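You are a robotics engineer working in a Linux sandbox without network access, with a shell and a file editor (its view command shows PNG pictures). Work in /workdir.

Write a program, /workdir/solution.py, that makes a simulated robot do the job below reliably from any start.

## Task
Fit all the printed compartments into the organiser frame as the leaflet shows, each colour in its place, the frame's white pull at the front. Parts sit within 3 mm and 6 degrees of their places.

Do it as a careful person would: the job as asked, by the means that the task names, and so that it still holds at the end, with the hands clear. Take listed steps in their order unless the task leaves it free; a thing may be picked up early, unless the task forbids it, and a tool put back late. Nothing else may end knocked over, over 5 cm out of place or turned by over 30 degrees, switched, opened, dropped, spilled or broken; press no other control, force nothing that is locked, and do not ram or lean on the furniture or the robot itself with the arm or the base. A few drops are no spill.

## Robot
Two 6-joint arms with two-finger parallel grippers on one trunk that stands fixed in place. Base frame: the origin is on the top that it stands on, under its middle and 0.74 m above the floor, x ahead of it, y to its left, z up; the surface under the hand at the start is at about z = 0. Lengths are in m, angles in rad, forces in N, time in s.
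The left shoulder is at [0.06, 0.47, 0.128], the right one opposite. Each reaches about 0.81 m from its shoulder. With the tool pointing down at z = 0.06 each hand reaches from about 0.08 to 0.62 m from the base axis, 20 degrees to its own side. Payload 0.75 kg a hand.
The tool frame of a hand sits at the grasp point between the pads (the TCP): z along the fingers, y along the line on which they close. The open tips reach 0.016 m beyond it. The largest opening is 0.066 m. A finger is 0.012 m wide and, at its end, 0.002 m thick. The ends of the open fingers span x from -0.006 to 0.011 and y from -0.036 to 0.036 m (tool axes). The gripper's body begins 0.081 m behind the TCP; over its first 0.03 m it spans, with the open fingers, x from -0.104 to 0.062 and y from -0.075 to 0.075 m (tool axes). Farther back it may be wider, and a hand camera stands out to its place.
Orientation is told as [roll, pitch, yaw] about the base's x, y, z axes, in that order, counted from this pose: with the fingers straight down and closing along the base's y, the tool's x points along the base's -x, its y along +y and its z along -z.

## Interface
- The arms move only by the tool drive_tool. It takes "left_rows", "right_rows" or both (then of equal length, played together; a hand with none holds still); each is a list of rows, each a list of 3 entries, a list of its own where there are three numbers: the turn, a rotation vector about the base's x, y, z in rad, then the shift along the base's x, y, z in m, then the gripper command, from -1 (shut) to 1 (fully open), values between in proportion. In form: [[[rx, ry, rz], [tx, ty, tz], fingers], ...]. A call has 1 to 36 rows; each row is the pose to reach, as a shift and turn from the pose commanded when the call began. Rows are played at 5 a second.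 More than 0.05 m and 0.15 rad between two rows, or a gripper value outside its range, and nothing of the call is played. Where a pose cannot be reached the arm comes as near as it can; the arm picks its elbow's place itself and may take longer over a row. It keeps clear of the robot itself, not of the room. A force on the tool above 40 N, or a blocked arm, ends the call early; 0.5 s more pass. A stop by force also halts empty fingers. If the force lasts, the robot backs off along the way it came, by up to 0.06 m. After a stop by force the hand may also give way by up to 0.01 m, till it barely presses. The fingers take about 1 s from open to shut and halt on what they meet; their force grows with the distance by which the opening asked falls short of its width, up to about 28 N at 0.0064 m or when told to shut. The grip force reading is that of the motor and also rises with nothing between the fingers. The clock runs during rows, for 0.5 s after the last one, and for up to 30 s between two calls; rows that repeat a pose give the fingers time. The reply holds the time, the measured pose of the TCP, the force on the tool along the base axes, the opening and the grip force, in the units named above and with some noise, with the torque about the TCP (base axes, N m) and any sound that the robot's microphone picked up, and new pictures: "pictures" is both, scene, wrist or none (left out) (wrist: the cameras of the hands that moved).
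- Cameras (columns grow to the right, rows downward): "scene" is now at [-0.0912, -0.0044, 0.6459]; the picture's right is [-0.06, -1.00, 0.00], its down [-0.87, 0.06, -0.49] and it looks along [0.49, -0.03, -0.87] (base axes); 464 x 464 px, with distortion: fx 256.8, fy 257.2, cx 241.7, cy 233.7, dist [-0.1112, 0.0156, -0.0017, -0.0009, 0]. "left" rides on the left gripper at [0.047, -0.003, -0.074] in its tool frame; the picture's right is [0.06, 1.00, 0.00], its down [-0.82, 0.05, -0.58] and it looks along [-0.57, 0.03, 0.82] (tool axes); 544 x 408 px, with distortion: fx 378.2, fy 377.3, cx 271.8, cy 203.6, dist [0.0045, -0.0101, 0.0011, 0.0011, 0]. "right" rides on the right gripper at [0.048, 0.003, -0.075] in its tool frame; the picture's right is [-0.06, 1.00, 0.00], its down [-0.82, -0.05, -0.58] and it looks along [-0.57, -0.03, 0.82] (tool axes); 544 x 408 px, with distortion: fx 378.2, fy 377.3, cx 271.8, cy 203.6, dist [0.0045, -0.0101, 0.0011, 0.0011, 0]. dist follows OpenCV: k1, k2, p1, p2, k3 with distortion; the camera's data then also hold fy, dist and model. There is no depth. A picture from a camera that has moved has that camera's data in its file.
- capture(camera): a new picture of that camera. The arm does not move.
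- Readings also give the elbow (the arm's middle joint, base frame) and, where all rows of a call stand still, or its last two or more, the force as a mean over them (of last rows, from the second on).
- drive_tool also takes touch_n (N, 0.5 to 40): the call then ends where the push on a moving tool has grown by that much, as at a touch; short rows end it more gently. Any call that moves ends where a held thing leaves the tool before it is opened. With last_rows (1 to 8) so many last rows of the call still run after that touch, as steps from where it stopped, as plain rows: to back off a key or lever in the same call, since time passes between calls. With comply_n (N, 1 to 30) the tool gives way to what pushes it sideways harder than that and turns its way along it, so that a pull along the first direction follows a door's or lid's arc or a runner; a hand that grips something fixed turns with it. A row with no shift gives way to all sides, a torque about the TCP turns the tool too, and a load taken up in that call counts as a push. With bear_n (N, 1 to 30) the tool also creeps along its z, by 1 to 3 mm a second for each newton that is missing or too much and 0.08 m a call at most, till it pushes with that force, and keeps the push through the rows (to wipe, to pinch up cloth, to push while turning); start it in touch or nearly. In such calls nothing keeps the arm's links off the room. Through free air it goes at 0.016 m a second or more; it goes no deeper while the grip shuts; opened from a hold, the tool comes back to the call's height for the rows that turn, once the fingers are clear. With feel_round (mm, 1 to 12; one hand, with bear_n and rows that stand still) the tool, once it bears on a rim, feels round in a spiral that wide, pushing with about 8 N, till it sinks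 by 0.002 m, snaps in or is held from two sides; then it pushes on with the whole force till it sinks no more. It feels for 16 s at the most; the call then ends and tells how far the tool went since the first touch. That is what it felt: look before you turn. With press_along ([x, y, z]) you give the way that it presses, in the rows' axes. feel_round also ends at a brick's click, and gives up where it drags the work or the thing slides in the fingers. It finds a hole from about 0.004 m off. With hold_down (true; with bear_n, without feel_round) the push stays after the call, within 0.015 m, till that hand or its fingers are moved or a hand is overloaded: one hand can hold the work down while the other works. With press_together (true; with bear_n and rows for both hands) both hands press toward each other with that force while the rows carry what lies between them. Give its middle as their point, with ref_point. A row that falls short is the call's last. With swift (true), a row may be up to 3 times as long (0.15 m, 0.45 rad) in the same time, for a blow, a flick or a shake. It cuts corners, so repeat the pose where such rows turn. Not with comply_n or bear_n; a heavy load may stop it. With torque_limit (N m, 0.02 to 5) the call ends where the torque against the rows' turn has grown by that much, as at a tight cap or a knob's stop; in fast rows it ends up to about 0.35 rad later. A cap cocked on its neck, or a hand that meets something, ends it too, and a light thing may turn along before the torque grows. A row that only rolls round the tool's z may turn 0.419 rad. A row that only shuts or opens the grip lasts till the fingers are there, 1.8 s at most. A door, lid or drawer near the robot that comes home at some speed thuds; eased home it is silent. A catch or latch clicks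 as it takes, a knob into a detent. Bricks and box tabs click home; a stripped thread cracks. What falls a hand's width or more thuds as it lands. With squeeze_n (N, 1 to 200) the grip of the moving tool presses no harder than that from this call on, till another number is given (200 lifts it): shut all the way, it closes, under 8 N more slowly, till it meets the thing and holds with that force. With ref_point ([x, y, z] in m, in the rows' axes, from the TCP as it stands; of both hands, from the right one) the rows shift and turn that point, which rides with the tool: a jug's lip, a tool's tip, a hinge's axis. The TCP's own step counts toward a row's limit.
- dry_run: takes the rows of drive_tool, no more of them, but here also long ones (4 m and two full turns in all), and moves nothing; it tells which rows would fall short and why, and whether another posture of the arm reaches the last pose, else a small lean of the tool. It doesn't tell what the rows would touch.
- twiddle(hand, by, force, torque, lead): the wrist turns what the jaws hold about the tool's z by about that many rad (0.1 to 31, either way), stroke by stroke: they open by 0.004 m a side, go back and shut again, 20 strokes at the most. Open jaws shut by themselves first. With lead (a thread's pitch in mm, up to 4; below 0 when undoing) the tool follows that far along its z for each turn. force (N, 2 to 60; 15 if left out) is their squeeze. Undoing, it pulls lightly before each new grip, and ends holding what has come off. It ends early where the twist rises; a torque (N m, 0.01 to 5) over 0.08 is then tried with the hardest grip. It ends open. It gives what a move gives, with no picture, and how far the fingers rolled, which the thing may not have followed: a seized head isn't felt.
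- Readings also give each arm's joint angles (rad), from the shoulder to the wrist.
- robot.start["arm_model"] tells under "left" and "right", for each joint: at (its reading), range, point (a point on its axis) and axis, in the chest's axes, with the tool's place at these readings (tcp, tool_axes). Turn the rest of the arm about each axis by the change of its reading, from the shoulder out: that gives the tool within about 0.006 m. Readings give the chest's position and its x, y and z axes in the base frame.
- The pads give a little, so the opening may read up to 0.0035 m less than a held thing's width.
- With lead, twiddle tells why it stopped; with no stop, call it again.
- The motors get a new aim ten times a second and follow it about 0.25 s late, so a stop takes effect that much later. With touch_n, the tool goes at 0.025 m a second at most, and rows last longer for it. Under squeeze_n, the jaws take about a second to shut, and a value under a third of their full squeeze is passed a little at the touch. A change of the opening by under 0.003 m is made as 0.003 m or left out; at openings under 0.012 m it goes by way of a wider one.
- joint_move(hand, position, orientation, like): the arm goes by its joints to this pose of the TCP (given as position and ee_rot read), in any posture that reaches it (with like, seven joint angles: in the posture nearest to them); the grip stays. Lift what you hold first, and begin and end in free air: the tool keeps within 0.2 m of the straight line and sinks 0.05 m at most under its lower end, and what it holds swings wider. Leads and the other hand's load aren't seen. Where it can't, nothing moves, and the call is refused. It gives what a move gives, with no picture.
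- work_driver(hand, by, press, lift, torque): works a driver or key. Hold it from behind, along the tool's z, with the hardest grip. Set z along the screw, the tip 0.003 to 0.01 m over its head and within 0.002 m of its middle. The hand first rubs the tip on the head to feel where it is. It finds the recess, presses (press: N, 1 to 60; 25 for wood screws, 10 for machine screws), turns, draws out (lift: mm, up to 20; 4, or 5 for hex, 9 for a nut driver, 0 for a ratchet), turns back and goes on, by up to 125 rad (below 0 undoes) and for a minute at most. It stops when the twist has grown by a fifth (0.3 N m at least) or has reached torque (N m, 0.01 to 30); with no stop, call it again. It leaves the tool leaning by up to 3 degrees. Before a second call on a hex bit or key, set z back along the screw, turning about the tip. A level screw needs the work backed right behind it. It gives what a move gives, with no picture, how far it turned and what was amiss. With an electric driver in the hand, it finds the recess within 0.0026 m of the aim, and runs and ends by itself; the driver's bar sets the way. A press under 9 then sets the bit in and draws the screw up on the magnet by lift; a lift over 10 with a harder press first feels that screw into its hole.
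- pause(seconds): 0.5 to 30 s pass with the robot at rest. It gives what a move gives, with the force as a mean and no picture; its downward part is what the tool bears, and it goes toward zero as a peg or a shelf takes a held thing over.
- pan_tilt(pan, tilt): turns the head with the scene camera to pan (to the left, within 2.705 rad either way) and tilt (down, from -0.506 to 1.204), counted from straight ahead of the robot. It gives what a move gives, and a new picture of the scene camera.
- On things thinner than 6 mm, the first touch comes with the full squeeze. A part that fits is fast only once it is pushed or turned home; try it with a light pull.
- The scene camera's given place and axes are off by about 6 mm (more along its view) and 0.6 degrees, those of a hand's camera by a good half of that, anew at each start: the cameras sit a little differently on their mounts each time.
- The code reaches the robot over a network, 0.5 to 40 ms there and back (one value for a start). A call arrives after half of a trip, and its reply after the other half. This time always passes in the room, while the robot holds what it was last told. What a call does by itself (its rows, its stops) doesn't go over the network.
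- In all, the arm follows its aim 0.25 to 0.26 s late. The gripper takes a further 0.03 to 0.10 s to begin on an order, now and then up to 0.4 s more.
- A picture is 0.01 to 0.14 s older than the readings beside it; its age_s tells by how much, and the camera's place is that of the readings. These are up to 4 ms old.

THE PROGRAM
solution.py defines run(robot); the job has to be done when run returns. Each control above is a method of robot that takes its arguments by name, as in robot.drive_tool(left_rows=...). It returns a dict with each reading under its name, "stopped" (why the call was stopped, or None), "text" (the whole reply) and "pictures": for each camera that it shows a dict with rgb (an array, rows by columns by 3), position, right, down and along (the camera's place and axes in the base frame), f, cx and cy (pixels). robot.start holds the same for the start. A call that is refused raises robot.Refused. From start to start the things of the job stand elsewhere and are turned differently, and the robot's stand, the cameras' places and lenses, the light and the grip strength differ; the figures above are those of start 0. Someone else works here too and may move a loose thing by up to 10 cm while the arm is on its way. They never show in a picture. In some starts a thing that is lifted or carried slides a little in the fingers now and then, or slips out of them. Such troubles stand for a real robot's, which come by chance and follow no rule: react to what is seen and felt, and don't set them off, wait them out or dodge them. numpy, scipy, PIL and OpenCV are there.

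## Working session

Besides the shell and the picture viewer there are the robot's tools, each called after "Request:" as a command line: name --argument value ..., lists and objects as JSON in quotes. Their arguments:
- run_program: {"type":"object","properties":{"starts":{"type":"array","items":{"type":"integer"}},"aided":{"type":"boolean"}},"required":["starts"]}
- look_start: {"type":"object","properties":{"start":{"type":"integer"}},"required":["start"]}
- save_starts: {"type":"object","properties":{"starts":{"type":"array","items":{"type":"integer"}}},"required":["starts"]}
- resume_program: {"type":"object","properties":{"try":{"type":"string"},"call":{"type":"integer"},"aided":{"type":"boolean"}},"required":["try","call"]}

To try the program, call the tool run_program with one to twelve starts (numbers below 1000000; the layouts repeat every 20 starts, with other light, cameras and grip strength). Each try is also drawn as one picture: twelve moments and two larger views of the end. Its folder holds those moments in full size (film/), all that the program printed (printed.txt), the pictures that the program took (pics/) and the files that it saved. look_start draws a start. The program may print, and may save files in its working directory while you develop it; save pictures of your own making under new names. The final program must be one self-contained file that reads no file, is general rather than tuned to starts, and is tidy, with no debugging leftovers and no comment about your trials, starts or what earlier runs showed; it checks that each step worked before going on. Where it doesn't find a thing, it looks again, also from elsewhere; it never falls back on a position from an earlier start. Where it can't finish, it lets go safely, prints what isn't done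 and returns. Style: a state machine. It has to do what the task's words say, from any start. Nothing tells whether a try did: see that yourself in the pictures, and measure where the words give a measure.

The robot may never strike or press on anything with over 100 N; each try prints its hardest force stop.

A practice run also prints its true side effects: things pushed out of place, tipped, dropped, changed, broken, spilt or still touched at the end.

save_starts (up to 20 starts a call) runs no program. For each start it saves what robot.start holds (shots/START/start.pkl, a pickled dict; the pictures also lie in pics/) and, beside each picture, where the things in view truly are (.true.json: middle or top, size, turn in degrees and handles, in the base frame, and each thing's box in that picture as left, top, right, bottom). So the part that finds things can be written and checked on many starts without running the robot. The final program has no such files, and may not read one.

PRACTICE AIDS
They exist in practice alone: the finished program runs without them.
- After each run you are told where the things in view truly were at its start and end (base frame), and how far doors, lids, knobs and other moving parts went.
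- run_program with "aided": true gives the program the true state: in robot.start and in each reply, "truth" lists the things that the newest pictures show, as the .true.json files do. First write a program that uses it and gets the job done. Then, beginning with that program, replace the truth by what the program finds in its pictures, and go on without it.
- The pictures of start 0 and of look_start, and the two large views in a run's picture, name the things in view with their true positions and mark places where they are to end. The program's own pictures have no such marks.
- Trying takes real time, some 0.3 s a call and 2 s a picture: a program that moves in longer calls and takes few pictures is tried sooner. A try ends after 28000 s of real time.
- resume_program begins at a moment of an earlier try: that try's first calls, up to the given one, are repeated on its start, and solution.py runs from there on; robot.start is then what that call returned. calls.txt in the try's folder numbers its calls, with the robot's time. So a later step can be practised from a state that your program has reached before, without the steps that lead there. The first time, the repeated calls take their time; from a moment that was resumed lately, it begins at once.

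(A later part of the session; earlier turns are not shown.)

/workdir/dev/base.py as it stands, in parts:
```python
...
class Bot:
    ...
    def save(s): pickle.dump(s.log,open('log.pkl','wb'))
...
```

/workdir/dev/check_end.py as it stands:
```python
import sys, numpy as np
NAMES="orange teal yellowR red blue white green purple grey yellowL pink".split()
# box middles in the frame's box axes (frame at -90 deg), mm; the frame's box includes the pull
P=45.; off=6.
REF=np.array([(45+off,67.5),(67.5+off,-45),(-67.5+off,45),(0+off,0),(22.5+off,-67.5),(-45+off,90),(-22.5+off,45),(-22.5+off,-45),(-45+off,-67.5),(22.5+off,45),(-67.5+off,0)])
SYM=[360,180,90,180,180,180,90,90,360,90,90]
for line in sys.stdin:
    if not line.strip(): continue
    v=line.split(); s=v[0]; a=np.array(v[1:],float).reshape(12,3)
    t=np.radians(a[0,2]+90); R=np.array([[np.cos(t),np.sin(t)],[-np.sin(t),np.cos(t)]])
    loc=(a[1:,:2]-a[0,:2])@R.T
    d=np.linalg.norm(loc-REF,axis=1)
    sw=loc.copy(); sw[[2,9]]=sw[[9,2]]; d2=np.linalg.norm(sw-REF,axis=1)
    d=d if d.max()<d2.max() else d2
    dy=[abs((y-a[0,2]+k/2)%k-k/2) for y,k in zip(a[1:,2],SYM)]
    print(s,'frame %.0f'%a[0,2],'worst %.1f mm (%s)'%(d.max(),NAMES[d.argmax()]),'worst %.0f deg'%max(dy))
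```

View /workdir/runs/027_start218/film.png

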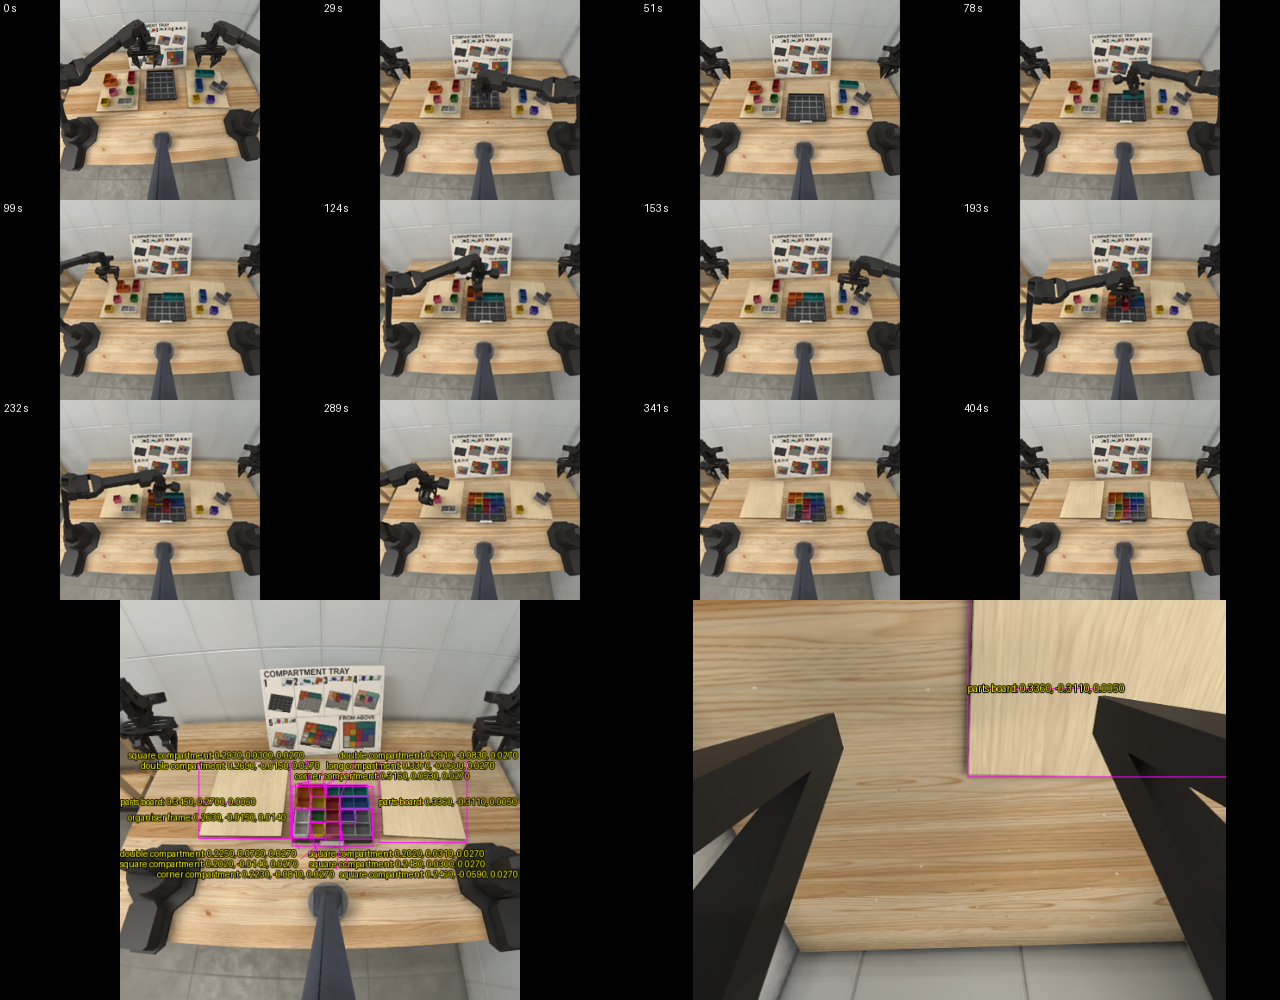

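Request:
run_program --starts '[221,222,223,224,226,227,228,229,4242,31338,77705,500016]'

```text
start 221: the program ran to its end; ended at 384 s after 159 calls; force stops 0; side effects: none; picture: runs/028_start221/film.png
truly, at the start (base frame, m): organiser frame middle [0.367, 0.076, 0.014], turned -92.0 degrees; corner compartment middle [0.458, 0.425, 0.028], turned 3.0 degrees; long compartment middle [0.494, -0.236, 0.028], turned -93.0 degrees; square compartment middle [0.289, -0.139, 0.028], turned -85.0 degrees; double compartment middle [0.474, 0.284, 0.028], turned -87.0 degrees; double compartment middle [0.392, -0.175, 0.028], turned -3.0 degrees; double compartment middle [0.284, 0.295, 0.028], turned 3.0 degrees; square compartment middle [0.357, 0.281, 0.028], turned 180.0 degrees; square compartment middle [0.275, -0.244, 0.028], turned 30.0 degrees; corner compartment middle [0.386, -0.292, 0.028], turned -93.0 degrees; square compartment middle [0.278, 0.435, 0.028], turned -83.0 degrees; square compartment middle [0.357, 0.389, 0.028], turned -77.0 degrees; parts board middle [0.389, -0.23, 0.005], turned -93.0 degrees; parts board middle [0.386, 0.36, 0.005], turned -87.0 degrees; leaflet middle [0.673, 0.082, 0.133], turned -90.0 degrees
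truly, at the end (base frame, m): organiser frame middle [0.28, 0.038, 0.014], turned -88.0 degrees; corner compartment middle [0.328, 0.108, 0.027], turned -88.0 degrees; long compartment middle [0.356, -0.004, 0.027], turned -88.0 degrees; square compartment middle [0.218, 0.081, 0.027], turned -89.0 degrees; double compartment middle [0.287, 0.039, 0.027], turned -88.0 degrees; double compartment middle [0.312, -0.028, 0.027], turned 92.0 degrees; double compartment middle [0.238, 0.127, 0.027], turned 92.0 degrees; square compartment middle [0.263, 0.083, 0.027], turned -178.0 degrees; square compartment middle [0.266, -0.007, 0.027], turned 92.0 degrees; corner compartment middle [0.243, -0.03, 0.027], turned -88.0 degrees; square compartment middle [0.308, 0.084, 0.027], turned -178.0 degrees; square compartment middle [0.219, 0.036, 0.027], turned -88.0 degrees; parts board middle [0.386, 0.36, 0.005], turned -87.0 degrees; parts board middle [0.389, -0.23, 0.005], turned -93.0 degrees
slide_frame: the frame is not where it was
All compartments are fitted.

start 222: the program ran to its end; ended at 379 s after 159 calls; force stops 0; side effects: none; picture: runs/028_start222/film.png
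truly, at the start (base frame, m): organiser frame middle [0.419, 0.067, 0.014], turned -9.0 degrees; corner compartment middle [0.468, 0.45, 0.028], turned -119.0 degrees; long compartment middle [0.482, -0.236, 0.028], turned -89.0 degrees; square compartment middle [0.27, -0.157, 0.028], turned -81.0 degrees; double compartment middle [0.461, 0.271, 0.028], turned 169.0 degrees; double compartment middle [0.376, -0.184, 0.028], turned 1.0 degrees; double compartment middle [0.288, 0.304, 0.028], turned 1.0 degrees; square compartment middle [0.371, 0.286, 0.028], turned -95.0 degrees; square compartment middle [0.272, -0.247, 0.028], turned -94.0 degrees; corner compartment middle [0.379, -0.301, 0.028], turned -89.0 degrees; square compartment middle [0.285, 0.444, 0.028], turned -85.0 degrees; square compartment middle [0.363, 0.395, 0.028], turned -79.0 degrees; parts board middle [0.377, -0.239, 0.005], turned -89.0 degrees; parts board middle [0.391, 0.366, 0.005], turned -89.0 degrees; leaflet middle [0.682, 0.157, 0.133], turned -90.0 degrees
truly, at the end (base frame, m): organiser frame middle [0.281, 0.024, 0.014], turned -90.0 degrees; corner compartment middle [0.332, 0.091, 0.027], turned -90.0 degrees; long compartment middle [0.354, -0.022, 0.027], turned -89.0 degrees; square compartment middle [0.22, 0.068, 0.027], turned -90.0 degrees; double compartment middle [0.287, 0.023, 0.027], turned 90.0 degrees; double compartment middle [0.31, -0.043, 0.027], turned 90.0 degrees; double compartment middle [0.241, 0.114, 0.027], turned 90.0 degrees; square compartment middle [0.265, 0.068, 0.027], turned -180.0 degrees; square compartment middle [0.265, -0.021, 0.027], turned -90.0 degrees; corner compartment middle [0.241, -0.043, 0.027], turned -90.0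 degrees; square compartment middle [0.31, 0.068, 0.027], turned -180.0 degrees; square compartment middle [0.22, 0.023, 0.027], turned -90.0 degrees; parts board middle [0.391, 0.366, 0.005], turned -89.0 degrees; parts board middle [0.377, -0.239, 0.005], turned -89.0 degrees
survey: the left arm stopped: out of reach
All compartments are fitted.

start 223: the program ran to its end; ended at 352 s after 152 calls; force stops 0; side effects: none; picture: runs/028_start223/film.png
truly, at the start (base frame, m): organiser frame middle [0.372, -0.054, 0.014], turned -99.0 degrees; corner compartment middle [0.477, 0.265, 0.028], turned 14.0 degrees; long compartment middle [0.494, -0.344, 0.028], turned -87.0 degrees; square compartment middle [0.292, -0.291, 0.028], turned 63.0 degrees; double compartment middle [0.496, 0.134, 0.028], turned -77.0 degrees; double compartment middle [0.388, -0.277, 0.028], turned 176.0 degrees; double compartment middle [0.296, 0.176, 0.028], turned -1.0 degrees; square compartment middle [0.378, 0.155, 0.028], turned -97.0 degrees; square compartment middle [0.284, -0.362, 0.028], turned -92.0 degrees; corner compartment middle [0.393, -0.412, 0.028], turned -87.0 degrees; square compartment middle [0.287, 0.284, 0.028], turned 132.0 degrees; square compartment middle [0.374, 0.265, 0.028], turned -81.0 degrees; parts board middle [0.389, -0.35, 0.005], turned -87.0 degrees; parts board middle [0.402, 0.234, 0.005], turned -91.0 degrees; leaflet middle [0.672, -0.025, 0.133], turned -88.0 degrees
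truly, at the end (base frame, m): organiser frame middle [0.28, -0.021, 0.014], turned -92.0 degrees; corner compartment middle [0.334, 0.044, 0.027], turned -92.0 degrees; long compartment middle [0.352, -0.069, 0.027], turned -92.0 degrees; square compartment middle [0.22, 0.026, 0.027], turned 88.0 degrees; double compartment middle [0.286, -0.021, 0.027], turned -91.0 degrees; double compartment middle [0.307, -0.09, 0.027], turned -92.0 degrees; double compartment middle [0.244, 0.071, 0.027], turned 88.0 degrees; square compartment middle [0.265, 0.024, 0.027], turned -92.0 degrees; square compartment middle [0.263, -0.065, 0.027], turned -92.0 degrees; corner compartment middle [0.239, -0.088, 0.027], turned -92.0 degrees; square compartment middle [0.31, 0.023, 0.027], turned 88.0 degrees; square compartment middle [0.219, -0.019, 0.027], turned -92.0 degrees; parts board middle [0.389, -0.35, 0.005], turned -87.0 degrees; parts board middle [0.402, 0.234, 0.005], turned -91.0 degrees
All compartments are fitted.

start 224: the program ran to its end; ended at 373 s after 155 calls; force stops 0; side effects: none; picture: runs/028_start224/film.png
truly, at the start (base frame, m): organiser frame middle [0.345, 0.041, 0.014], turned -94.0 degrees; corner compartment middle [0.426, 0.376, 0.028], turned -2.0 degrees; long compartment middle [0.444, -0.238, 0.028], turned -79.0 degrees; square compartment middle [0.222, -0.193, 0.028], turned -71.0 degrees; double compartment middle [0.431, 0.234, 0.028], turned -92.0 degrees; double compartment middle [0.331, -0.203, 0.028], turned 11.0 degrees; double compartment middle [0.242, 0.261, 0.028], turned -2.0 degrees; square compartment middle [0.324, 0.238, 0.028], turned -98.0 degrees; square compartment middle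 [0.238, -0.282, 0.028], turned -84.0 degrees; corner compartment middle [0.335, -0.356, 0.028], turned 102.0 degrees; square compartment middle [0.23, 0.405, 0.028], turned -27.0 degrees; square compartment middle [0.336, 0.334, 0.028], turned 10.0 degrees; parts board middle [0.341, -0.257, 0.005], turned -79.0 degrees; parts board middle [0.349, 0.317, 0.005], turned -92.0 degrees; leaflet middle [0.627, 0.031, 0.133], turned -89.0 degrees
truly, at the end (base frame, m): organiser frame middle [0.274, 0.007, 0.014], turned -89.0 degrees; corner compartment middle [0.323, 0.076, 0.027], turned -89.0 degrees; long compartment middle [0.349, -0.037, 0.027], turned -89.0 degrees; square compartment middle [0.212, 0.051, 0.027], turned -89.0 degrees; double compartment middle [0.28, 0.007, 0.027], turned -89.0 degrees; double compartment middle [0.304, -0.059, 0.027], turned 91.0 degrees; double compartment middle [0.233, 0.096, 0.027], turned 92.0 degrees; square compartment middle [0.257, 0.051, 0.027], turned -89.0 degrees; square compartment middle [0.259, -0.038, 0.027], turned -89.0 degrees; corner compartment middle [0.236, -0.061, 0.027], turned -89.0 degrees; square compartment middle [0.302, 0.052, 0.027], turned -89.0 degrees; square compartment middle [0.213, 0.005, 0.027], turned 1.0 degrees; parts board middle [0.349, 0.317, 0.005], turned -92.0 degrees; parts board middle [0.341, -0.257, 0.005], turned -79.0 degrees
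carry: the right arm stopped: stopped in row 10 (right hand): the held thing left the tool; the commanded pose is now the measured one
All compartments are fitted.

start 226: the program ran to its end; ended at 440 s after 180 calls; force stops 0; side effects: none; picture: runs/028_start226/film.png
truly, at the start (base frame, m): organiser frame middle [0.398, 0.019, 0.014], turned -89.0 degrees; corner compartment middle [0.47, 0.382, 0.028], turned 0.0 degrees; long compartment middle [0.509, -0.289, 0.028], turned 27.0 degrees; square compartment middle [0.298, -0.169, 0.028], turned -92.0 degrees; double compartment middle [0.48, 0.24, 0.028], turned -90.0 degrees; double compartment middle [0.396, -0.217, 0.028], turned -10.0 degrees; double compartment middle [0.29, 0.26, 0.028], turned 0.0 degrees; square compartment middle [0.384, 0.257, 0.028], turned 162.0 degrees; square compartment middle [0.282, -0.258, 0.028], turned -105.0 degrees; corner compartment middle [0.352, -0.351, 0.028], turned 169.0 degrees; square compartment middle [0.29, 0.4, 0.028], turned -86.0 degrees; square compartment middle [0.367, 0.35, 0.028], turned -80.0 degrees; parts board middle [0.386, -0.272, 0.005], turned -100.0 degrees; parts board middle [0.395, 0.32, 0.005], turned -90.0 degrees; leaflet middle [0.675, 0.008, 0.133], turned -91.0 degrees
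truly, at the end (base frame, m): organiser frame middle [0.275, 0.006, 0.014], turned -89.0 degrees; corner compartment middle [0.324, 0.075, 0.027], turned -89.0 degrees; long compartment middle [0.349, -0.038, 0.027], turned 91.0 degrees; square compartment middle [0.213, 0.05, 0.027], turned -89.0 degrees; double compartment middle [0.281, 0.007, 0.027], turned -89.0 degrees; double compartment middle [0.304, -0.06, 0.027], turned 91.0 degrees; double compartment middle [0.234, 0.095, 0.027], turned 91.0 degrees; square compartment middle [0.258, 0.051, 0.027], turned 91.0 degrees; square compartment middle [0.259, -0.039, 0.027], turned -89.0 degrees; corner compartment middle [0.236, -0.061, 0.027], turned -89.0 degrees; square compartment middle [0.302, 0.051, 0.027], turned -178.0 degrees; square compartment middle [0.214, 0.005, 0.027], turned -88.0 degrees; parts board middle [0.395, 0.32, 0.005], turned -90.0 degrees; parts board middle [0.386, -0.272, 0.005], turned -100.0 degrees
grip: the green part is not where it was
carry: the right arm stopped: stopped in row 5 (right hand): the held thing left the tool; the commanded pose is now the measured one
All compartments are fitted.

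start 227: the program ran to its end; ended at 377 s after 160 calls; force stops 0; side effects: none; picture: runs/028_start227/film.png
truly, at the start (base frame, m): organiser frame middle [0.387, -0.065, 0.014], turned -96.0 degrees; corner compartment middle [0.472, 0.279, 0.028], turned -2.0 degrees; long compartment middle [0.477, -0.386, 0.028], turned -101.0 degrees; square compartment middle [0.287, -0.262, 0.028], turned -93.0 degrees; double compartment middle [0.474, 0.147, 0.028], turned -173.0 degrees; double compartment middle [0.384, -0.312, 0.028], turned -11.0 degrees; double compartment middle [0.288, 0.163, 0.028], turned -2.0 degrees; square compartment middle [0.37, 0.14, 0.028], turned -98.0 degrees; square compartment middle [0.27, -0.35, 0.028], turned -106.0 degrees; corner compartment middle [0.362, -0.426, 0.028], turned -101.0 degrees; square compartment middle [0.293, 0.303, 0.028], turned -88.0 degrees; square compartment middle [0.382, 0.234, 0.028], turned -110.0 degrees; parts board middle [0.374, -0.365, 0.005], turned -101.0 degrees; parts board middle [0.395, 0.219, 0.005], turned -92.0 degrees; leaflet middle [0.668, -0.082, 0.133], turned -89.0 degrees
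truly, at the end (base frame, m): organiser frame middle [0.272, -0.041, 0.014], turned -89.0 degrees; corner compartment middle [0.322, 0.028, 0.027], turned -89.0 degrees; long compartment middle [0.347, -0.085, 0.027], turned -88.0 degrees; square compartment middle [0.21, 0.003, 0.027], turned -88.0 degrees; double compartment middle [0.279, -0.041, 0.027], turned 91.0 degrees; double compartment middle [0.303, -0.107, 0.027], turned 91.0 degrees; double compartment middle [0.231, 0.049, 0.027], turned 91.0 degrees; square compartment middle [0.255, 0.004, 0.027], turned -89.0 degrees; square compartment middle [0.257, -0.086, 0.027], turned -88.0 degrees; corner compartment middle [0.234, -0.109, 0.027], turned -89.0 degrees; square compartment middle [0.3, 0.004, 0.027], turned -89.0 degrees; square compartment middle [0.211, -0.042, 0.027], turned -89.0 degrees; parts board middle [0.374, -0.365, 0.005], turned -101.0 degrees; parts board middle [0.395, 0.219, 0.005], turned -92.0 degrees
slide_frame: the fingers missed the frame's wall
All compartments are fitted.

start 228: the program ran to its end; ended at 348 s after 147 calls; force stops 0; side effects: none; picture: runs/028_start228/film.png
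truly, at the start (base frame, m): organiser frame middle [0.383, 0.031, 0.014], turned -93.0 degrees; corner compartment middle [0.463, 0.376, 0.028], turned 3.0 degrees; long compartment middle [0.461, -0.272, 0.028], turned -98.0 degrees; square compartment middle [0.265, -0.159, 0.028], turned -90.0 degrees; double compartment middle [0.48, 0.235, 0.028], turned -87.0 degrees; double compartment middle [0.365, -0.203, 0.028], turned -8.0 degrees; double compartment middle [0.289, 0.245, 0.028], turned 3.0 degrees; square compartment middle [0.373, 0.229, 0.028], turned -93.0 degrees; square compartment middle [0.267, -0.266, 0.028], turned -156.0 degrees; corner compartment middle [0.349, -0.319, 0.028], turned -98.0 degrees; square compartment middle [0.282, 0.385, 0.028], turned -83.0 degrees; square compartment middle [0.362, 0.339, 0.028], turned -77.0 degrees; parts board middle [0.357, -0.258, 0.005], turned -98.0 degrees; parts board middle [0.391, 0.31, 0.005], turned -87.0 degrees; leaflet middle [0.679, 0.05, 0.133], turned -90.0 degrees
truly, at the end (base frame, m): organiser frame middle [0.261, 0.014, 0.014], turned -89.0 degrees; corner compartment middle [0.311, 0.083, 0.027], turned -89.0 degrees; long compartment middle [0.335, -0.03, 0.027], turned -89.0 degrees; square compartment middle [0.198, 0.058, 0.027], turned -90.0 degrees; double compartment middle [0.267, 0.014, 0.027], turned -89.0 degrees; double compartment middle [0.291, -0.054, 0.027], turned 91.0 degrees; double compartment middle [0.22, 0.104, 0.027], turned 91.0 degrees; square compartment middle [0.244, 0.059, 0.027], turned -89.0 degrees; square compartment middle [0.246, -0.031, 0.027], turned -89.0 degrees; corner compartment middle [0.223, -0.054, 0.027], turned -89.0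 degrees; square compartment middle [0.289, 0.06, 0.027], turned -179.0 degrees; square compartment middle [0.2, 0.013, 0.027], turned -89.0 degrees; parts board middle [0.391, 0.31, 0.005], turned -87.0 degrees; parts board middle [0.357, -0.258, 0.005], turned -98.0 degrees
All compartments are fitted.

start 229: the program ran to its end; ended at 484 s after 191 calls; force stops 0; side effects: none; picture: runs/028_start229/film.png
truly, at the start (base frame, m): organiser frame middle [0.36, -0.008, 0.014], turned -98.0 degrees; corner compartment middle [0.47, 0.332, 0.028], turned 0.0 degrees; long compartment middle [0.476, -0.298, 0.028], turned -90.0 degrees; square compartment middle [0.265, -0.214, 0.028], turned -82.0 degrees; double compartment middle [0.474, 0.208, 0.028], turned -59.0 degrees; double compartment middle [0.37, -0.243, 0.028], turned 0.0 degrees; double compartment middle [0.29, 0.21, 0.028], turned 0.0 degrees; square compartment middle [0.373, 0.19, 0.028], turned -96.0 degrees; square compartment middle [0.266, -0.304, 0.028], turned -95.0 degrees; corner compartment middle [0.371, -0.36, 0.028], turned -90.0 degrees; square compartment middle [0.275, 0.356, 0.028], turned 70.0 degrees; square compartment middle [0.381, 0.318, 0.028], turned 176.0 degrees; parts board middle [0.371, -0.298, 0.005], turned -90.0 degrees; parts board middle [0.395, 0.27, 0.005], turned -90.0 degrees; leaflet middle [0.67, 0.007, 0.133], turned -90.0 degrees
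truly, at the end (base frame, m): organiser frame middle [0.272, -0.015, 0.014], turned -91.0 degrees; corner compartment middle [0.325, 0.052, 0.027], turned -91.0 degrees; long compartment middle [0.345, -0.061, 0.027], turned -91.0 degrees; square compartment middle [0.211, 0.031, 0.027], turned -91.0 degrees; double compartment middle [0.279, -0.015, 0.027], turned -91.0 degrees; double compartment middle [0.3, -0.083, 0.027], turned 89.0 degrees; double compartment middle [0.235, 0.076, 0.027], turned -91.0 degrees; square compartment middle [0.257, 0.03, 0.027], turned -91.0 degrees; square compartment middle [0.255, -0.06, 0.027], turned -91.0 degrees; corner compartment middle [0.233, -0.081, 0.027], turned -91.0 degrees; square compartment middle [0.301, 0.03, 0.027], turned -1.0 degrees; square compartment middle [0.211, -0.014, 0.027], turned 178.0 degrees; parts board middle [0.371, -0.298, 0.005], turned -90.0 degrees; parts board middle [0.395, 0.27, 0.005], turned -90.0 degrees
lower: the white part does not go into its place
grip: the white part is not where it was
All compartments are fitted.

start 4242: the program ran to its end; ended at 417 s after 172 calls; force stops 0; side effects: none; picture: runs/028_start4242/film.png
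truly, at the start (base frame, m): organiser frame middle [0.419, 0.067, 0.014], turned -9.0 degrees; corner compartment middle [0.468, 0.45, 0.028], turned -119.0 degrees; long compartment middle [0.482, -0.236, 0.028], turned -89.0 degrees; square compartment middle [0.27, -0.157, 0.028], turned -81.0 degrees; double compartment middle [0.461, 0.27, 0.028], turned 169.0 degrees; double compartment middle [0.376, -0.184, 0.028], turned 1.0 degrees; double compartment middle [0.288, 0.304, 0.028], turned 1.0 degrees; square compartment middle [0.371, 0.285, 0.028], turned -95.0 degrees; square compartment middle [0.272, -0.247, 0.028], turned -94.0 degrees; corner compartment middle [0.378, -0.301, 0.028], turned -89.0 degrees; square compartment middle [0.285, 0.444, 0.028], turned -85.0 degrees; square compartment middle [0.363, 0.395, 0.028], turned -79.0 degrees; parts board middle [0.377, -0.239, 0.005], turned -89.0 degrees; parts board middle [0.392, 0.366, 0.005], turned -89.0 degrees; leaflet middle [0.682, 0.157, 0.133], turned -90.0 degrees
truly, at the end (base frame, m): organiser frame middle [0.283, 0.016, 0.014], turned -90.0 degrees; corner compartment middle [0.335, 0.084, 0.027], turned -90.0 degrees; long compartment middle [0.357, -0.029, 0.027], turned -90.0 degrees; square compartment middle [0.221, 0.062, 0.027], turned -89.0 degrees; double compartment middle [0.29, 0.016, 0.027], turned 90.0 degrees; double compartment middle [0.311, -0.052, 0.027], turned 90.0 degrees; double compartment middle [0.244, 0.106, 0.027], turned 90.0 degrees; square compartment middle [0.267, 0.061, 0.027], turned -180.0 degrees; square compartment middle [0.267, -0.028, 0.027], turned -90.0 degrees; corner compartment middle [0.244, -0.052, 0.027], turned -90.0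 degrees; square compartment middle [0.312, 0.061, 0.027], turned 180.0 degrees; square compartment middle [0.222, 0.017, 0.027], turned -90.0 degrees; parts board middle [0.392, 0.366, 0.005], turned -89.0 degrees; parts board middle [0.377, -0.239, 0.005], turned -89.0 degrees
slide_frame: the frame is not where it was
All compartments are fitted.

start 31338: the program ran to its end; ended at 367 s after 157 calls; force stops 0; side effects: none; picture: runs/028_start31338/film.png
truly, at the start (base frame, m): organiser frame middle [0.371, 0.0, 0.014], turned 180.0 degrees; corner compartment middle [0.42, 0.332, 0.028], turned 0.0 degrees; long compartment middle [0.441, -0.319, 0.028], turned -95.0 degrees; square compartment middle [0.238, -0.218, 0.028], turned -87.0 degrees; double compartment middle [0.43, 0.19, 0.028], turned -90.0 degrees; double compartment middle [0.341, -0.256, 0.028], turned -5.0 degrees; double compartment middle [0.24, 0.21, 0.028], turned 0.0 degrees; square compartment middle [0.323, 0.19, 0.028], turned -96.0 degrees; square compartment middle [0.231, -0.307, 0.028], turned -100.0 degrees; corner compartment middle [0.335, -0.392, 0.028], turned -131.0 degrees; square compartment middle [0.245, 0.338, 0.028], turned -1.0 degrees; square compartment middle [0.317, 0.3, 0.028], turned -80.0 degrees; parts board middle [0.336, -0.311, 0.005], turned -95.0 degrees; parts board middle [0.345, 0.27, 0.005], turned -90.0 degrees; leaflet middle [0.623, 0.008, 0.133], turned -87.0 degrees
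truly, at the end (base frame, m): organiser frame middle [0.258, -0.013, 0.014], turned -91.0 degrees; corner compartment middle [0.31, 0.054, 0.027], turned -91.0 degrees; long compartment middle [0.332, -0.059, 0.027], turned -90.0 degrees; square compartment middle [0.197, 0.033, 0.027], turned -90.0 degrees; double compartment middle [0.264, -0.013, 0.027], turned -90.0 degrees; double compartment middle [0.287, -0.081, 0.027], turned 90.0 degrees; double compartment middle [0.22, 0.077, 0.027], turned 89.0 degrees; square compartment middle [0.242, 0.032, 0.027], turned -91.0 degrees; square compartment middle [0.242, -0.057, 0.027], turned -91.0 degrees; corner compartment middle [0.218, -0.08, 0.027], turned -91.0 degrees; square compartment middle [0.287, 0.031, 0.027], turned -1.0 degrees; square compartment middle [0.197, -0.012, 0.027], turned -91.0 degrees; parts board middle [0.336, -0.311, 0.005], turned -95.0 degrees; parts board middle [0.345, 0.27, 0.005], turned -90.0 degrees
All compartments are fitted.

start 77705: the program ran to its end; ended at 354 s after 152 calls; force stops 0; side effects: none; picture: runs/028_start77705/film.png
truly, at the start (base frame, m): organiser frame middle [0.405, -0.015, 0.014], turned -90.0 degrees; corner compartment middle [0.47, 0.332, 0.028], turned 5.0 degrees; long compartment middle [0.486, -0.283, 0.028], turned -82.0 degrees; square compartment middle [0.266, -0.229, 0.028], turned -74.0 degrees; double compartment middle [0.509, 0.204, 0.028], turned 102.0 degrees; double compartment middle [0.374, -0.244, 0.028], turned 8.0 degrees; double compartment middle [0.301, 0.196, 0.028], turned 5.0 degrees; square compartment middle [0.386, 0.194, 0.028], turned 76.0 degrees; square compartment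 middle [0.279, -0.318, 0.028], turned -87.0 degrees; corner compartment middle [0.391, -0.36, 0.028], turned -82.0 degrees; square compartment middle [0.3, 0.34, 0.028], turned -85.0 degrees; square compartment middle [0.37, 0.292, 0.028], turned -75.0 degrees; parts board middle [0.382, -0.298, 0.005], turned -82.0 degrees; parts board middle [0.4, 0.264, 0.005], turned -85.0 degrees; leaflet middle [0.675, -0.015, 0.133], turned -90.0 degrees
truly, at the end (base frame, m): organiser frame middle [0.28, -0.015, 0.014], turned -92.0 degrees; corner compartment middle [0.335, 0.05, 0.027], turned -92.0 degrees; long compartment middle [0.352, -0.064, 0.027], turned -92.0 degrees; square compartment middle [0.221, 0.032, 0.027], turned -93.0 degrees; double compartment middle [0.287, -0.015, 0.027], turned 88.0 degrees; double compartment middle [0.306, -0.085, 0.027], turned 88.0 degrees; double compartment middle [0.245, 0.077, 0.027], turned 88.0 degrees; square compartment middle [0.266, 0.03, 0.027], turned -2.0 degrees; square compartment middle [0.263, -0.059, 0.027], turned -2.0 degrees; corner compartment middle [0.239, -0.082, 0.027], turned -92.0 degrees; square compartment middle [0.311, 0.028, 0.027], turned -92.0 degrees; square compartment middle [0.219, -0.013, 0.027], turned -92.0 degrees; parts board middle [0.382, -0.298, 0.005], turned -82.0 degrees; parts board middle [0.4, 0.264, 0.005], turned -85.0 degrees
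All compartments are fitted.

start 500016: the program ran to its end; ended at 460 s after 188 calls; force stops 0; side effects: none; picture: runs/028_start500016/film.png
truly, at the start (base frame, m): organiser frame middle [0.411, -0.02, 0.014], turned -100.0 degrees; corner compartment middle [0.456, 0.369, 0.028], turned 100.0 degrees; long compartment middle [0.487, -0.31, 0.028], turned -81.0 degrees; square compartment middle [0.288, -0.267, 0.028], turned 82.0 degrees; double compartment middle [0.49, 0.204, 0.028], turned -85.0 degrees; double compartment middle [0.375, -0.273, 0.028], turned 9.0 degrees; double compartment middle [0.299, 0.206, 0.028], turned 5.0 degrees; square compartment middle [0.366, 0.201, 0.028], turned -115.0 degrees; square compartment middle [0.281, -0.349, 0.028], turned -86.0 degrees; corner compartment middle [0.393, -0.414, 0.028], turned -169.0 degrees; square compartment middle [0.285, 0.346, 0.028], turned -81.0 degrees; square compartment middle [0.367, 0.303, 0.028], turned -75.0 degrees; parts board middle [0.397, 0.276, 0.005], turned -85.0 degrees; parts board middle [0.384, -0.327, 0.005], turned -81.0 degrees; leaflet middle [0.675, -0.015, 0.133], turned -90.0 degrees
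truly, at the end (base frame, m): organiser frame middle [0.265, -0.023, 0.014], turned -90.0 degrees; corner compartment middle [0.317, 0.045, 0.027], turned -90.0 degrees; long compartment middle [0.339, -0.069, 0.027], turned -90.0 degrees; square compartment middle [0.203, 0.021, 0.027], turned 90.0 degrees; double compartment middle [0.272, -0.023, 0.027], turned -90.0 degrees; double compartment middle [0.294, -0.091, 0.027], turned 90.0 degrees; double compartment middle [0.227, 0.067, 0.027], turned 90.0 degrees; square compartment middle [0.249, 0.021, 0.027], turned 180.0 degrees; square compartment middle [0.249, -0.068, 0.027], turned 0.0 degrees; corner compartment middle [0.227, -0.091, 0.027], turned -90.0 degrees; square compartment middle [0.294, 0.021, 0.027], turned -90.0 degrees; square compartment middle [0.204, -0.023, 0.027], turned -90.0 degrees; parts board middle [0.384, -0.327, 0.005], turned -81.0 degrees; parts board middle [0.398, 0.276, 0.005], turned -85.0 degrees
grip: the purple part is not where it was
All compartments are fitted.
```

```bash
cd /workdir && python3 dev/check_end.py <<'E'
221 280 38 -88 328 108 -88 356 -4 -88 218 81 -89 287 39 -88 312 -28 92 238 127 92 263 83 -178 266 -7 92 243 -30 -88 308 84 -178 219 36 -88
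222 281 24 -90 332 91 -90 354 -22 -89 220 68 -90 287 23 90 310 -43 90 241 114 90 265 68 -180 265 -21 -90 241 -43 -90 310 68 -180 220 23 -90
223 280 -21 -92 334 44 -92 352 -69 -92 220 26 88 286 -21 -91 307 -90 -92 244 71 88 265 24 -92 263 -65 -92 239 -88 -92 310 23 88 219 -19 -92
224 274 7 -89 323 76 -89 349 -37 -89 212 51 -89 280 7 -89 304 -59 91 233 96 92 257 51 -89 259 -38 -89 236 -61 -89 302 52 -89 213 5 1
226 275 6 -89 324 75 -89 349 -38 91 213 50 -89 281 7 -89 304 -60 91 234 95 91 258 51 91 259 -39 -89 236 -61 -89 302 51 -178 214 5 -88
227 272 -41 -89 322 28 -89 347 -85 -88 210 3 -88 279 -41 91 303 -107 91 231 49 91 255 4 -89 257 -86 -88 234 -109 -89 300 4 -89 211 -42 -89
228 261 14 -89 311 83 -89 335 -30 -89 198 58 -90 267 14 -89 291 -54 91 220 104 91 244 59 -89 246 -31 -89 223 -54 -89 289 60 -179 200 13 -89
229 272 -15 -91 325 52 -91 345 -61 -91 211 31 -91 279 -15 -91 300 -83 89 235 76 -91 257 30 -91 255 -60 -91 233 -81 -91 301 30 -1 211 -14 178
4242 283 16 -90 335 84 -90 357 -29 -90 221 62 -89 290 16 90 311 -52 90 244 106 90 267 61 -180 267 -28 -90 244 -52 -90 312 61 180 222 17 -90
31338 258 -13 -91 310 54 -91 332 -59 -90 197 33 -90 264 -13 -90 287 -81 90 220 77 89 242 32 -91 242 -57 -91 218 -80 -91 287 31 -1 197 -12 -91
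77705 280 -15 -92 335 50 -92 352 -64 -92 221 32 -93 287 -15 88 306 -85 88 245 77 88 266 30 -2 263 -59 -2 239 -82 -92 311 28 -92 219 -13 -92
500016 265 -23 -90 317 45 -90 339 -69 -90 203 21 90 272 -23 -90 294 -91 90 227 67 90 249 21 180 249 -68 0 227 -91 -90 294 21 -90 204 -23 -90
E
sed -n 1,14p runs/028_start222/calls.txt; ls runs/028_start222/pics | head; grep -n "pan_tilt" runs/028_start{222,227,229,500016,224,226}/calls.txt; grep -n "out of reach" -B32 -A25 src/c_arm.py
```

```text
221 frame -88 worst 1.3 mm (red) worst 1 deg
222 frame -90 worst 1.1 mm (teal) worst 1 deg
223 frame -92 worst 1.1 mm (purple) worst 1 deg
224 frame -89 worst 1.0 mm (pink) worst 1 deg
226 frame -89 worst 1.7 mm (grey) worst 1 deg
227 frame -89 worst 1.7 mm (blue) worst 1 deg
228 frame -89 worst 1.1 mm (blue) worst 1 deg
229 frame -91 worst 1.4 mm (grey) worst 1 deg
4242 frame -90 worst 1.1 mm (orange) worst 1 deg
31338 frame -91 worst 1.7 mm (blue) worst 1 deg
77705 frame -92 worst 1.8 mm (orange) worst 1 deg
500016 frame -90 worst 1.1 mm (orange) worst 0 deg
1 3.0 s drive_tool
2 5.9 s drive_tool
3 6.8 s drive_tool
4 6.8 s capture
5 8.3 s drive_tool
6 8.3 s capture
7 9.8 s pan_tilt
8 20.9 s drive_tool
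9 23.4 s drive_tool
10 24.6 s drive_tool
11 26.2 s drive_tool
12 27.5 s drive_tool
13 35.2 s drive_tool
14 36.5 s drive_tool
000_left.json
000_left.png
000_right.json
000_right.png
000_scene.json
000_scene.png
005_left.json
005_left.png
007_right.json
007_right.png
runs/028_start222/calls.txt:7:7 9.8 s pan_tilt
runs/028_start222/calls.txt:20:20 45.9 s pan_tilt
runs/028_start227/calls.txt:7:7 9.4 s pan_tilt
runs/028_start227/calls.txt:15:15 32.0 s pan_tilt
runs/028_start227/calls.txt:26:26 61.1 s pan_tilt
runs/028_start229/calls.txt:7:7 9.4 s pan_tilt
runs/028_start229/calls.txt:18:18 39.0 s pan_tilt
runs/028_start229/calls.txt:128:128 302.0 s pan_tilt
runs/028_start229/calls.txt:134:134 318.6 s pan_tilt
runs/028_start229/calls.txt:141:141 350.9 s pan_tilt
runs/028_start500016/calls.txt:7:7 10.2 s pan_tilt
runs/028_start500016/calls.txt:18:18 43.5 s pan_tilt
runs/028_start500016/calls.txt:29:29 71.0 s pan_tilt
runs/028_start500016/calls.txt:40:40 95.7 s pan_tilt
runs/028_start500016/calls.txt:113:113 267.7 s pan_tilt
runs/028_start224/calls.txt:7:7 9.9 s pan_tilt
runs/028_start224/calls.txt:18:18 38.6 s pan_tilt
runs/028_start224/calls.txt:140:140 328.4 s pan_tilt
runs/028_start226/calls.txt:7:7 10.1 s pan_tilt
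runs/028_start226/calls.txt:18:18 41.5 s pan_tilt
runs/028_start226/calls.txt:29:29 65.8 s pan_tilt
runs/028_start226/calls.txt:108:108 257.3 s pan_tilt
runs/028_start226/calls.txt:165:165 397.4 s pan_tilt
175-        start, end = self.aim, self.inverse(goal)
176-        change = to_twist(inv(self.forward(start)) @ goal)
177-        rolled = abs((end - start) @ (1, 0, 0, 0, 0, -1))
178-        count = int(max(norm(change[3:]) / stride, max(norm(change[:3]), rolled) / 0.11)) + 1
179-        for joints in self.between(start, end, count):
180-            self.lead = np.clip(self.lead + (joints - self.aim) / 0.002, -1, 1)
181-            self.aim = joints
182-            radius = norm(self.forward(joints)[:2, 3] - self.shoulder[:2])
183-            friction = np.array([3, 5.5 + 16 * radius, 7.5, 3, 5, 3]) * 1e-3
184-            yield self.forward(joints + friction * self.lead)
185-
186-    def play(self, commands, pictures="none"):
187-        """Sends the commands as rows, in as many calls as it takes."""
188-        poses = [self.command]
189-        for command in commands:
190-            last = poses[-1]
191-            change = to_twist(inv(last) @ command)
192-            count = int(max(norm(change[3:]) / 0.047, norm(change[:3]) / 0.14)) + 1
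193-            poses += [last @ from_twist(change * (k + 1) / count) for k in range(count)]
194-        fingers = 2 * self.opening / FULL_OPENING - 1
195-        while len(poses) > 1:
196-            rows = []
197-            for pose in poses[1:MAX_ROWS + 1]:
198-                turned = to_twist(pose @ inv(self.command))[:3]
199-                if norm(turned) > 2.8:
200-                    break
201-                rows.append([turned.tolist(), (pose - self.command)[:3, 3].tolist(), fingers])
202-            poses = poses[len(rows):]
203-            reply = self.robot.drive_tool(**{self.name + "_rows": rows},
204-                                          pictures=pictures if len(poses) == 1 else "none")
205-            self.command = poses[0]
206-            self.read(reply)
207:            if reply["stopped"] or "out of reach" in reply["text"]:
208-                self.restart()
209:                raise Setback(f"the {self.name} arm stopped: {reply['stopped'] or 'out of reach'}")
210-        return reply
211-
212-    def move(self, *poses, stride=30 * MM, free=True, look=False):
213-        """Goes through the poses. `free` tells that the hand will touch nothing at the end."""
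214-        if not self.reaches(*poses, reserve=False):
215-            raise Setback(f"a pose is out of the {self.name} arm's reach")
216-        commands = [command for pose in poses for command in self.commands(pose, stride)]
217-        reply = self.play(commands + commands[-1:], "wrist" if look else "none")
218-        if free:
219-            aimed = self.forward(self.aim)
220-            turned = inv(aimed) @ self.reading
221-            turned[:3, 3] = 0
222-            self.trail = (self.reading - aimed)[:3, 3], turned
223-        return self.picture(reply) if look else None
224-
225-    def ease(self, pose):
226-        """Comes to a pose always from the same side, so that friction acts alike, and looks."""
227-        swing = turn(2, self.solve(pose)[0] + np.pi / 2)[:2, 0]
228-        before = shift(*5 * MM * swing, 14 * MM) @ pose
229-        return self.move(before, before, before, pose, stride=8 * MM, look=True)
230-
231-    def drag(self, *poses):
232-        """Pulls a thing along over the table, makes up for the soft joints' lag, and slackens."""
233-        self.move(*poses, free=False)
234-        beyond = planar(*flat(poses[-1] @ inv(self.pose))) @ poses[-1]
```

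View /workdir/runs/028_start229/film.png

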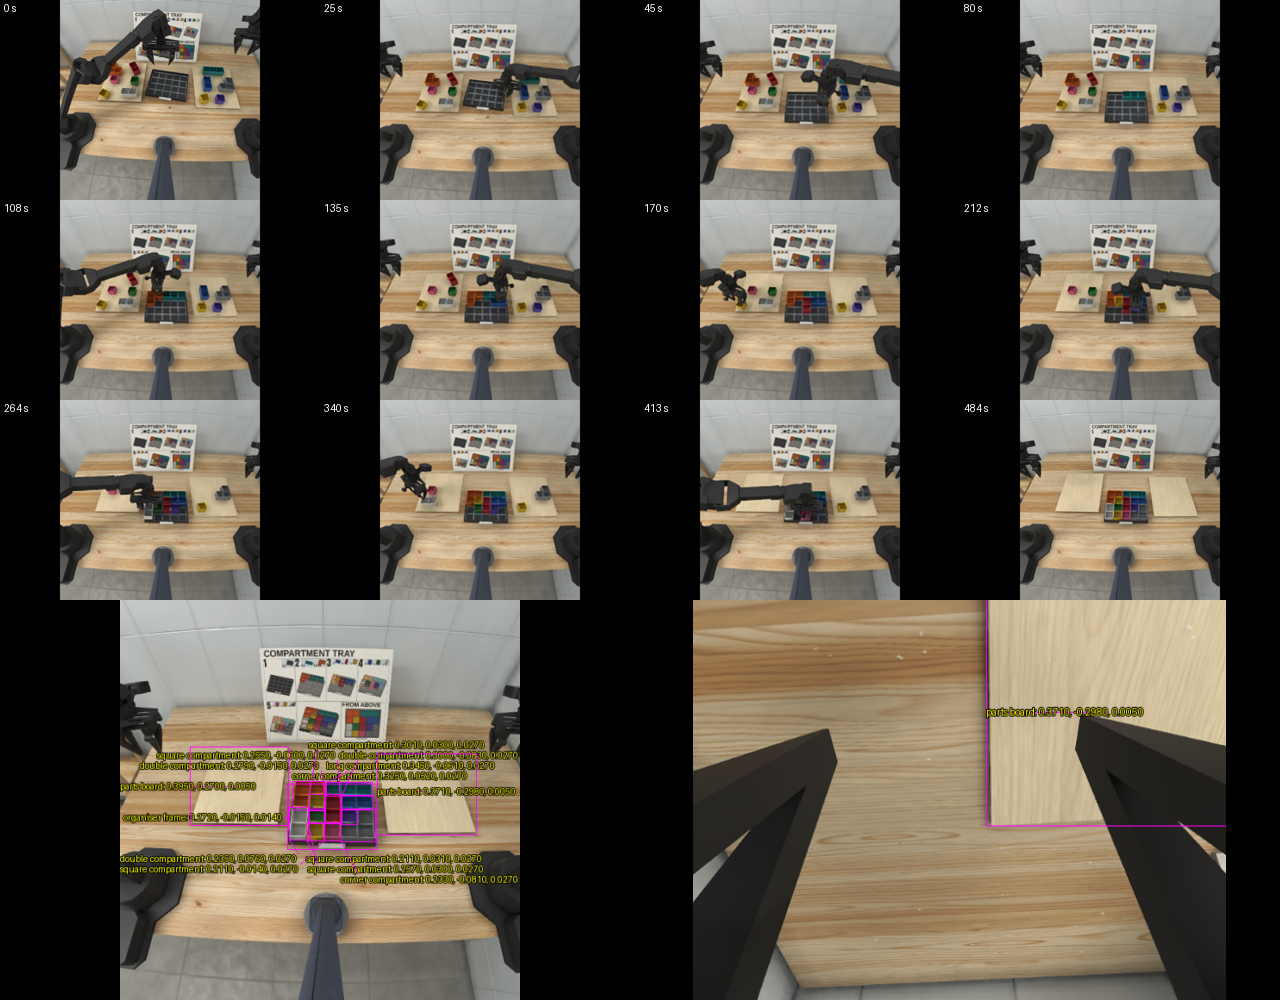

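```bash
cd /workdir && sed -n 112,135p runs/028_start229/calls.txt; ls runs/028_start229/pics/*.png | awk -F/ '{print $NF}' | tr '\n' ' '; echo; sed -n 12,22p runs/028_start222/calls.txt; sed -n 8,16p runs/028_start227/calls.txt;  ls runs/028_start227/pics/*.png | awk -F/ '{print $NF}' | head -16 | tr '\n' ' '
```

```text
112 263.7 s drive_tool
113 265.2 s drive_tool
114 267.0 s drive_tool
115 268.3 s drive_tool
116 271.7 s drive_tool
117 275.2 s drive_tool
118 276.9 s drive_tool
119 278.2 s drive_tool
120 279.9 s drive_tool
121 282.1 s drive_tool
122 284.4 s drive_tool
123 286.6 s drive_tool
124 289.8 s drive_tool
125 293.1 s drive_tool
126 296.2 s drive_tool
127 301.0 s drive_tool
128 302.0 s pan_tilt
129 308.3 s drive_tool
130 309.4 s drive_tool
131 311.0 s drive_tool
132 313.0 s drive_tool
133 317.5 s drive_tool
134 318.6 s pan_tilt
135 325.7 s drive_tool
000_left.png 000_right.png 000_scene.png 005_left.png 007_right.png 008_scene.png 009_right.png 011_right.png 012_right.png 023_scene.png 024_right.png 026_right.png 027_right.png 032_right.png 034_right.png 035_right.png 036_right.png 038_right.png 040_right.png 043_right.png 046_left.png 047_left.png 049_left.png 052_left.png 054_left.png 055_left.png 058_left.png 060_left.png 063_right.png 065_right.png 070_right.png 071_right.png 074_right.png 076_right.png 079_left.png 081_left.png 085_left.png 087_left.png 088_left.png 090_left.png 093_left.png 094_left.png 095_left.png 099_left.png 100_left.png 102_left.png 103_left.png 105_left.png 108_left.png 110_right.png 112_right.png 115_right.png 116_right.png 119_right.png 121_right.png 124_left.png 125_left.png 128_left.png 130_left.png 132_left.png 134_left.png 135_left.png 137_left.png 140_left.png 141_left.png 144_left.png 146_left.png 147_left.png 148_left.png 152_left.png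 153_left.png 155_left.png 156_left.png 157_left.png 159_left.png 161_scene.png 167_scene.png 168_left.png 170_left.png 173_left.png 175_scene.png 176_left.png 177_left.png 178_left.png 183_left.png 184_left.png 185_left.png 186_left.png 188_left.png 191_left.png 192_left.png 193_left.png 196_left.png 197_left.png 198_left.png 200_left.png 203_left.png 205_right.png 206_right.png 207_right.png 211_right.png 212_right.png 213_right.png 215_right.png 217_right.png 218_right.png 219_right.png 223_right.png 224_right.png 226_right.png 228_right.png 229_right.png 
12 27.5 s drive_tool
13 35.2 s drive_tool
14 36.5 s drive_tool
15 37.6 s drive_tool
16 38.5 s drive_tool
17 39.6 s drive_tool
18 41.0 s drive_tool
19 44.8 s drive_tool
20 45.9 s pan_tilt
21 52.6 s drive_tool
22 55.8 s drive_tool
8 18.9 s drive_tool
9 22.3 s drive_tool
10 23.4 s drive_tool
11 25.1 s drive_tool
12 26.4 s drive_tool
13 27.5 s drive_tool
14 31.0 s drive_tool
15 32.0 s pan_tilt
16 42.4 s drive_tool
000_left.png 000_right.png 000_scene.png 005_left.png 007_right.png 008_scene.png 009_right.png 011_right.png 012_right.png 019_scene.png 020_right.png 022_right.png 023_right.png 034_scene.png 035_right.png 037_right.png 
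```

```bash
cd /workdir && python3 - <<'E'
from PIL import Image
def sheet(run,names,out,cols=3):
    ims=[Image.open(f'runs/{run}/pics/{n}.png').convert('RGB') for n in names]
    W,H=544,464
    S=Image.new('RGB',(W*cols,H*((len(ims)+cols-1)//cols)))
    for i,m in enumerate(ims): S.paste(m,(i%cols*W,i//cols*H))
    S.save(out)
sheet('028_start229',['141_left','144_left','148_left','153_left','155_left','159_left'],'dev/look229.png')
sheet('028_start227',['008_scene','009_right','011_right','012_right','019_scene','020_right'],'dev/look227.png')
E
```

```text
(no output)
```

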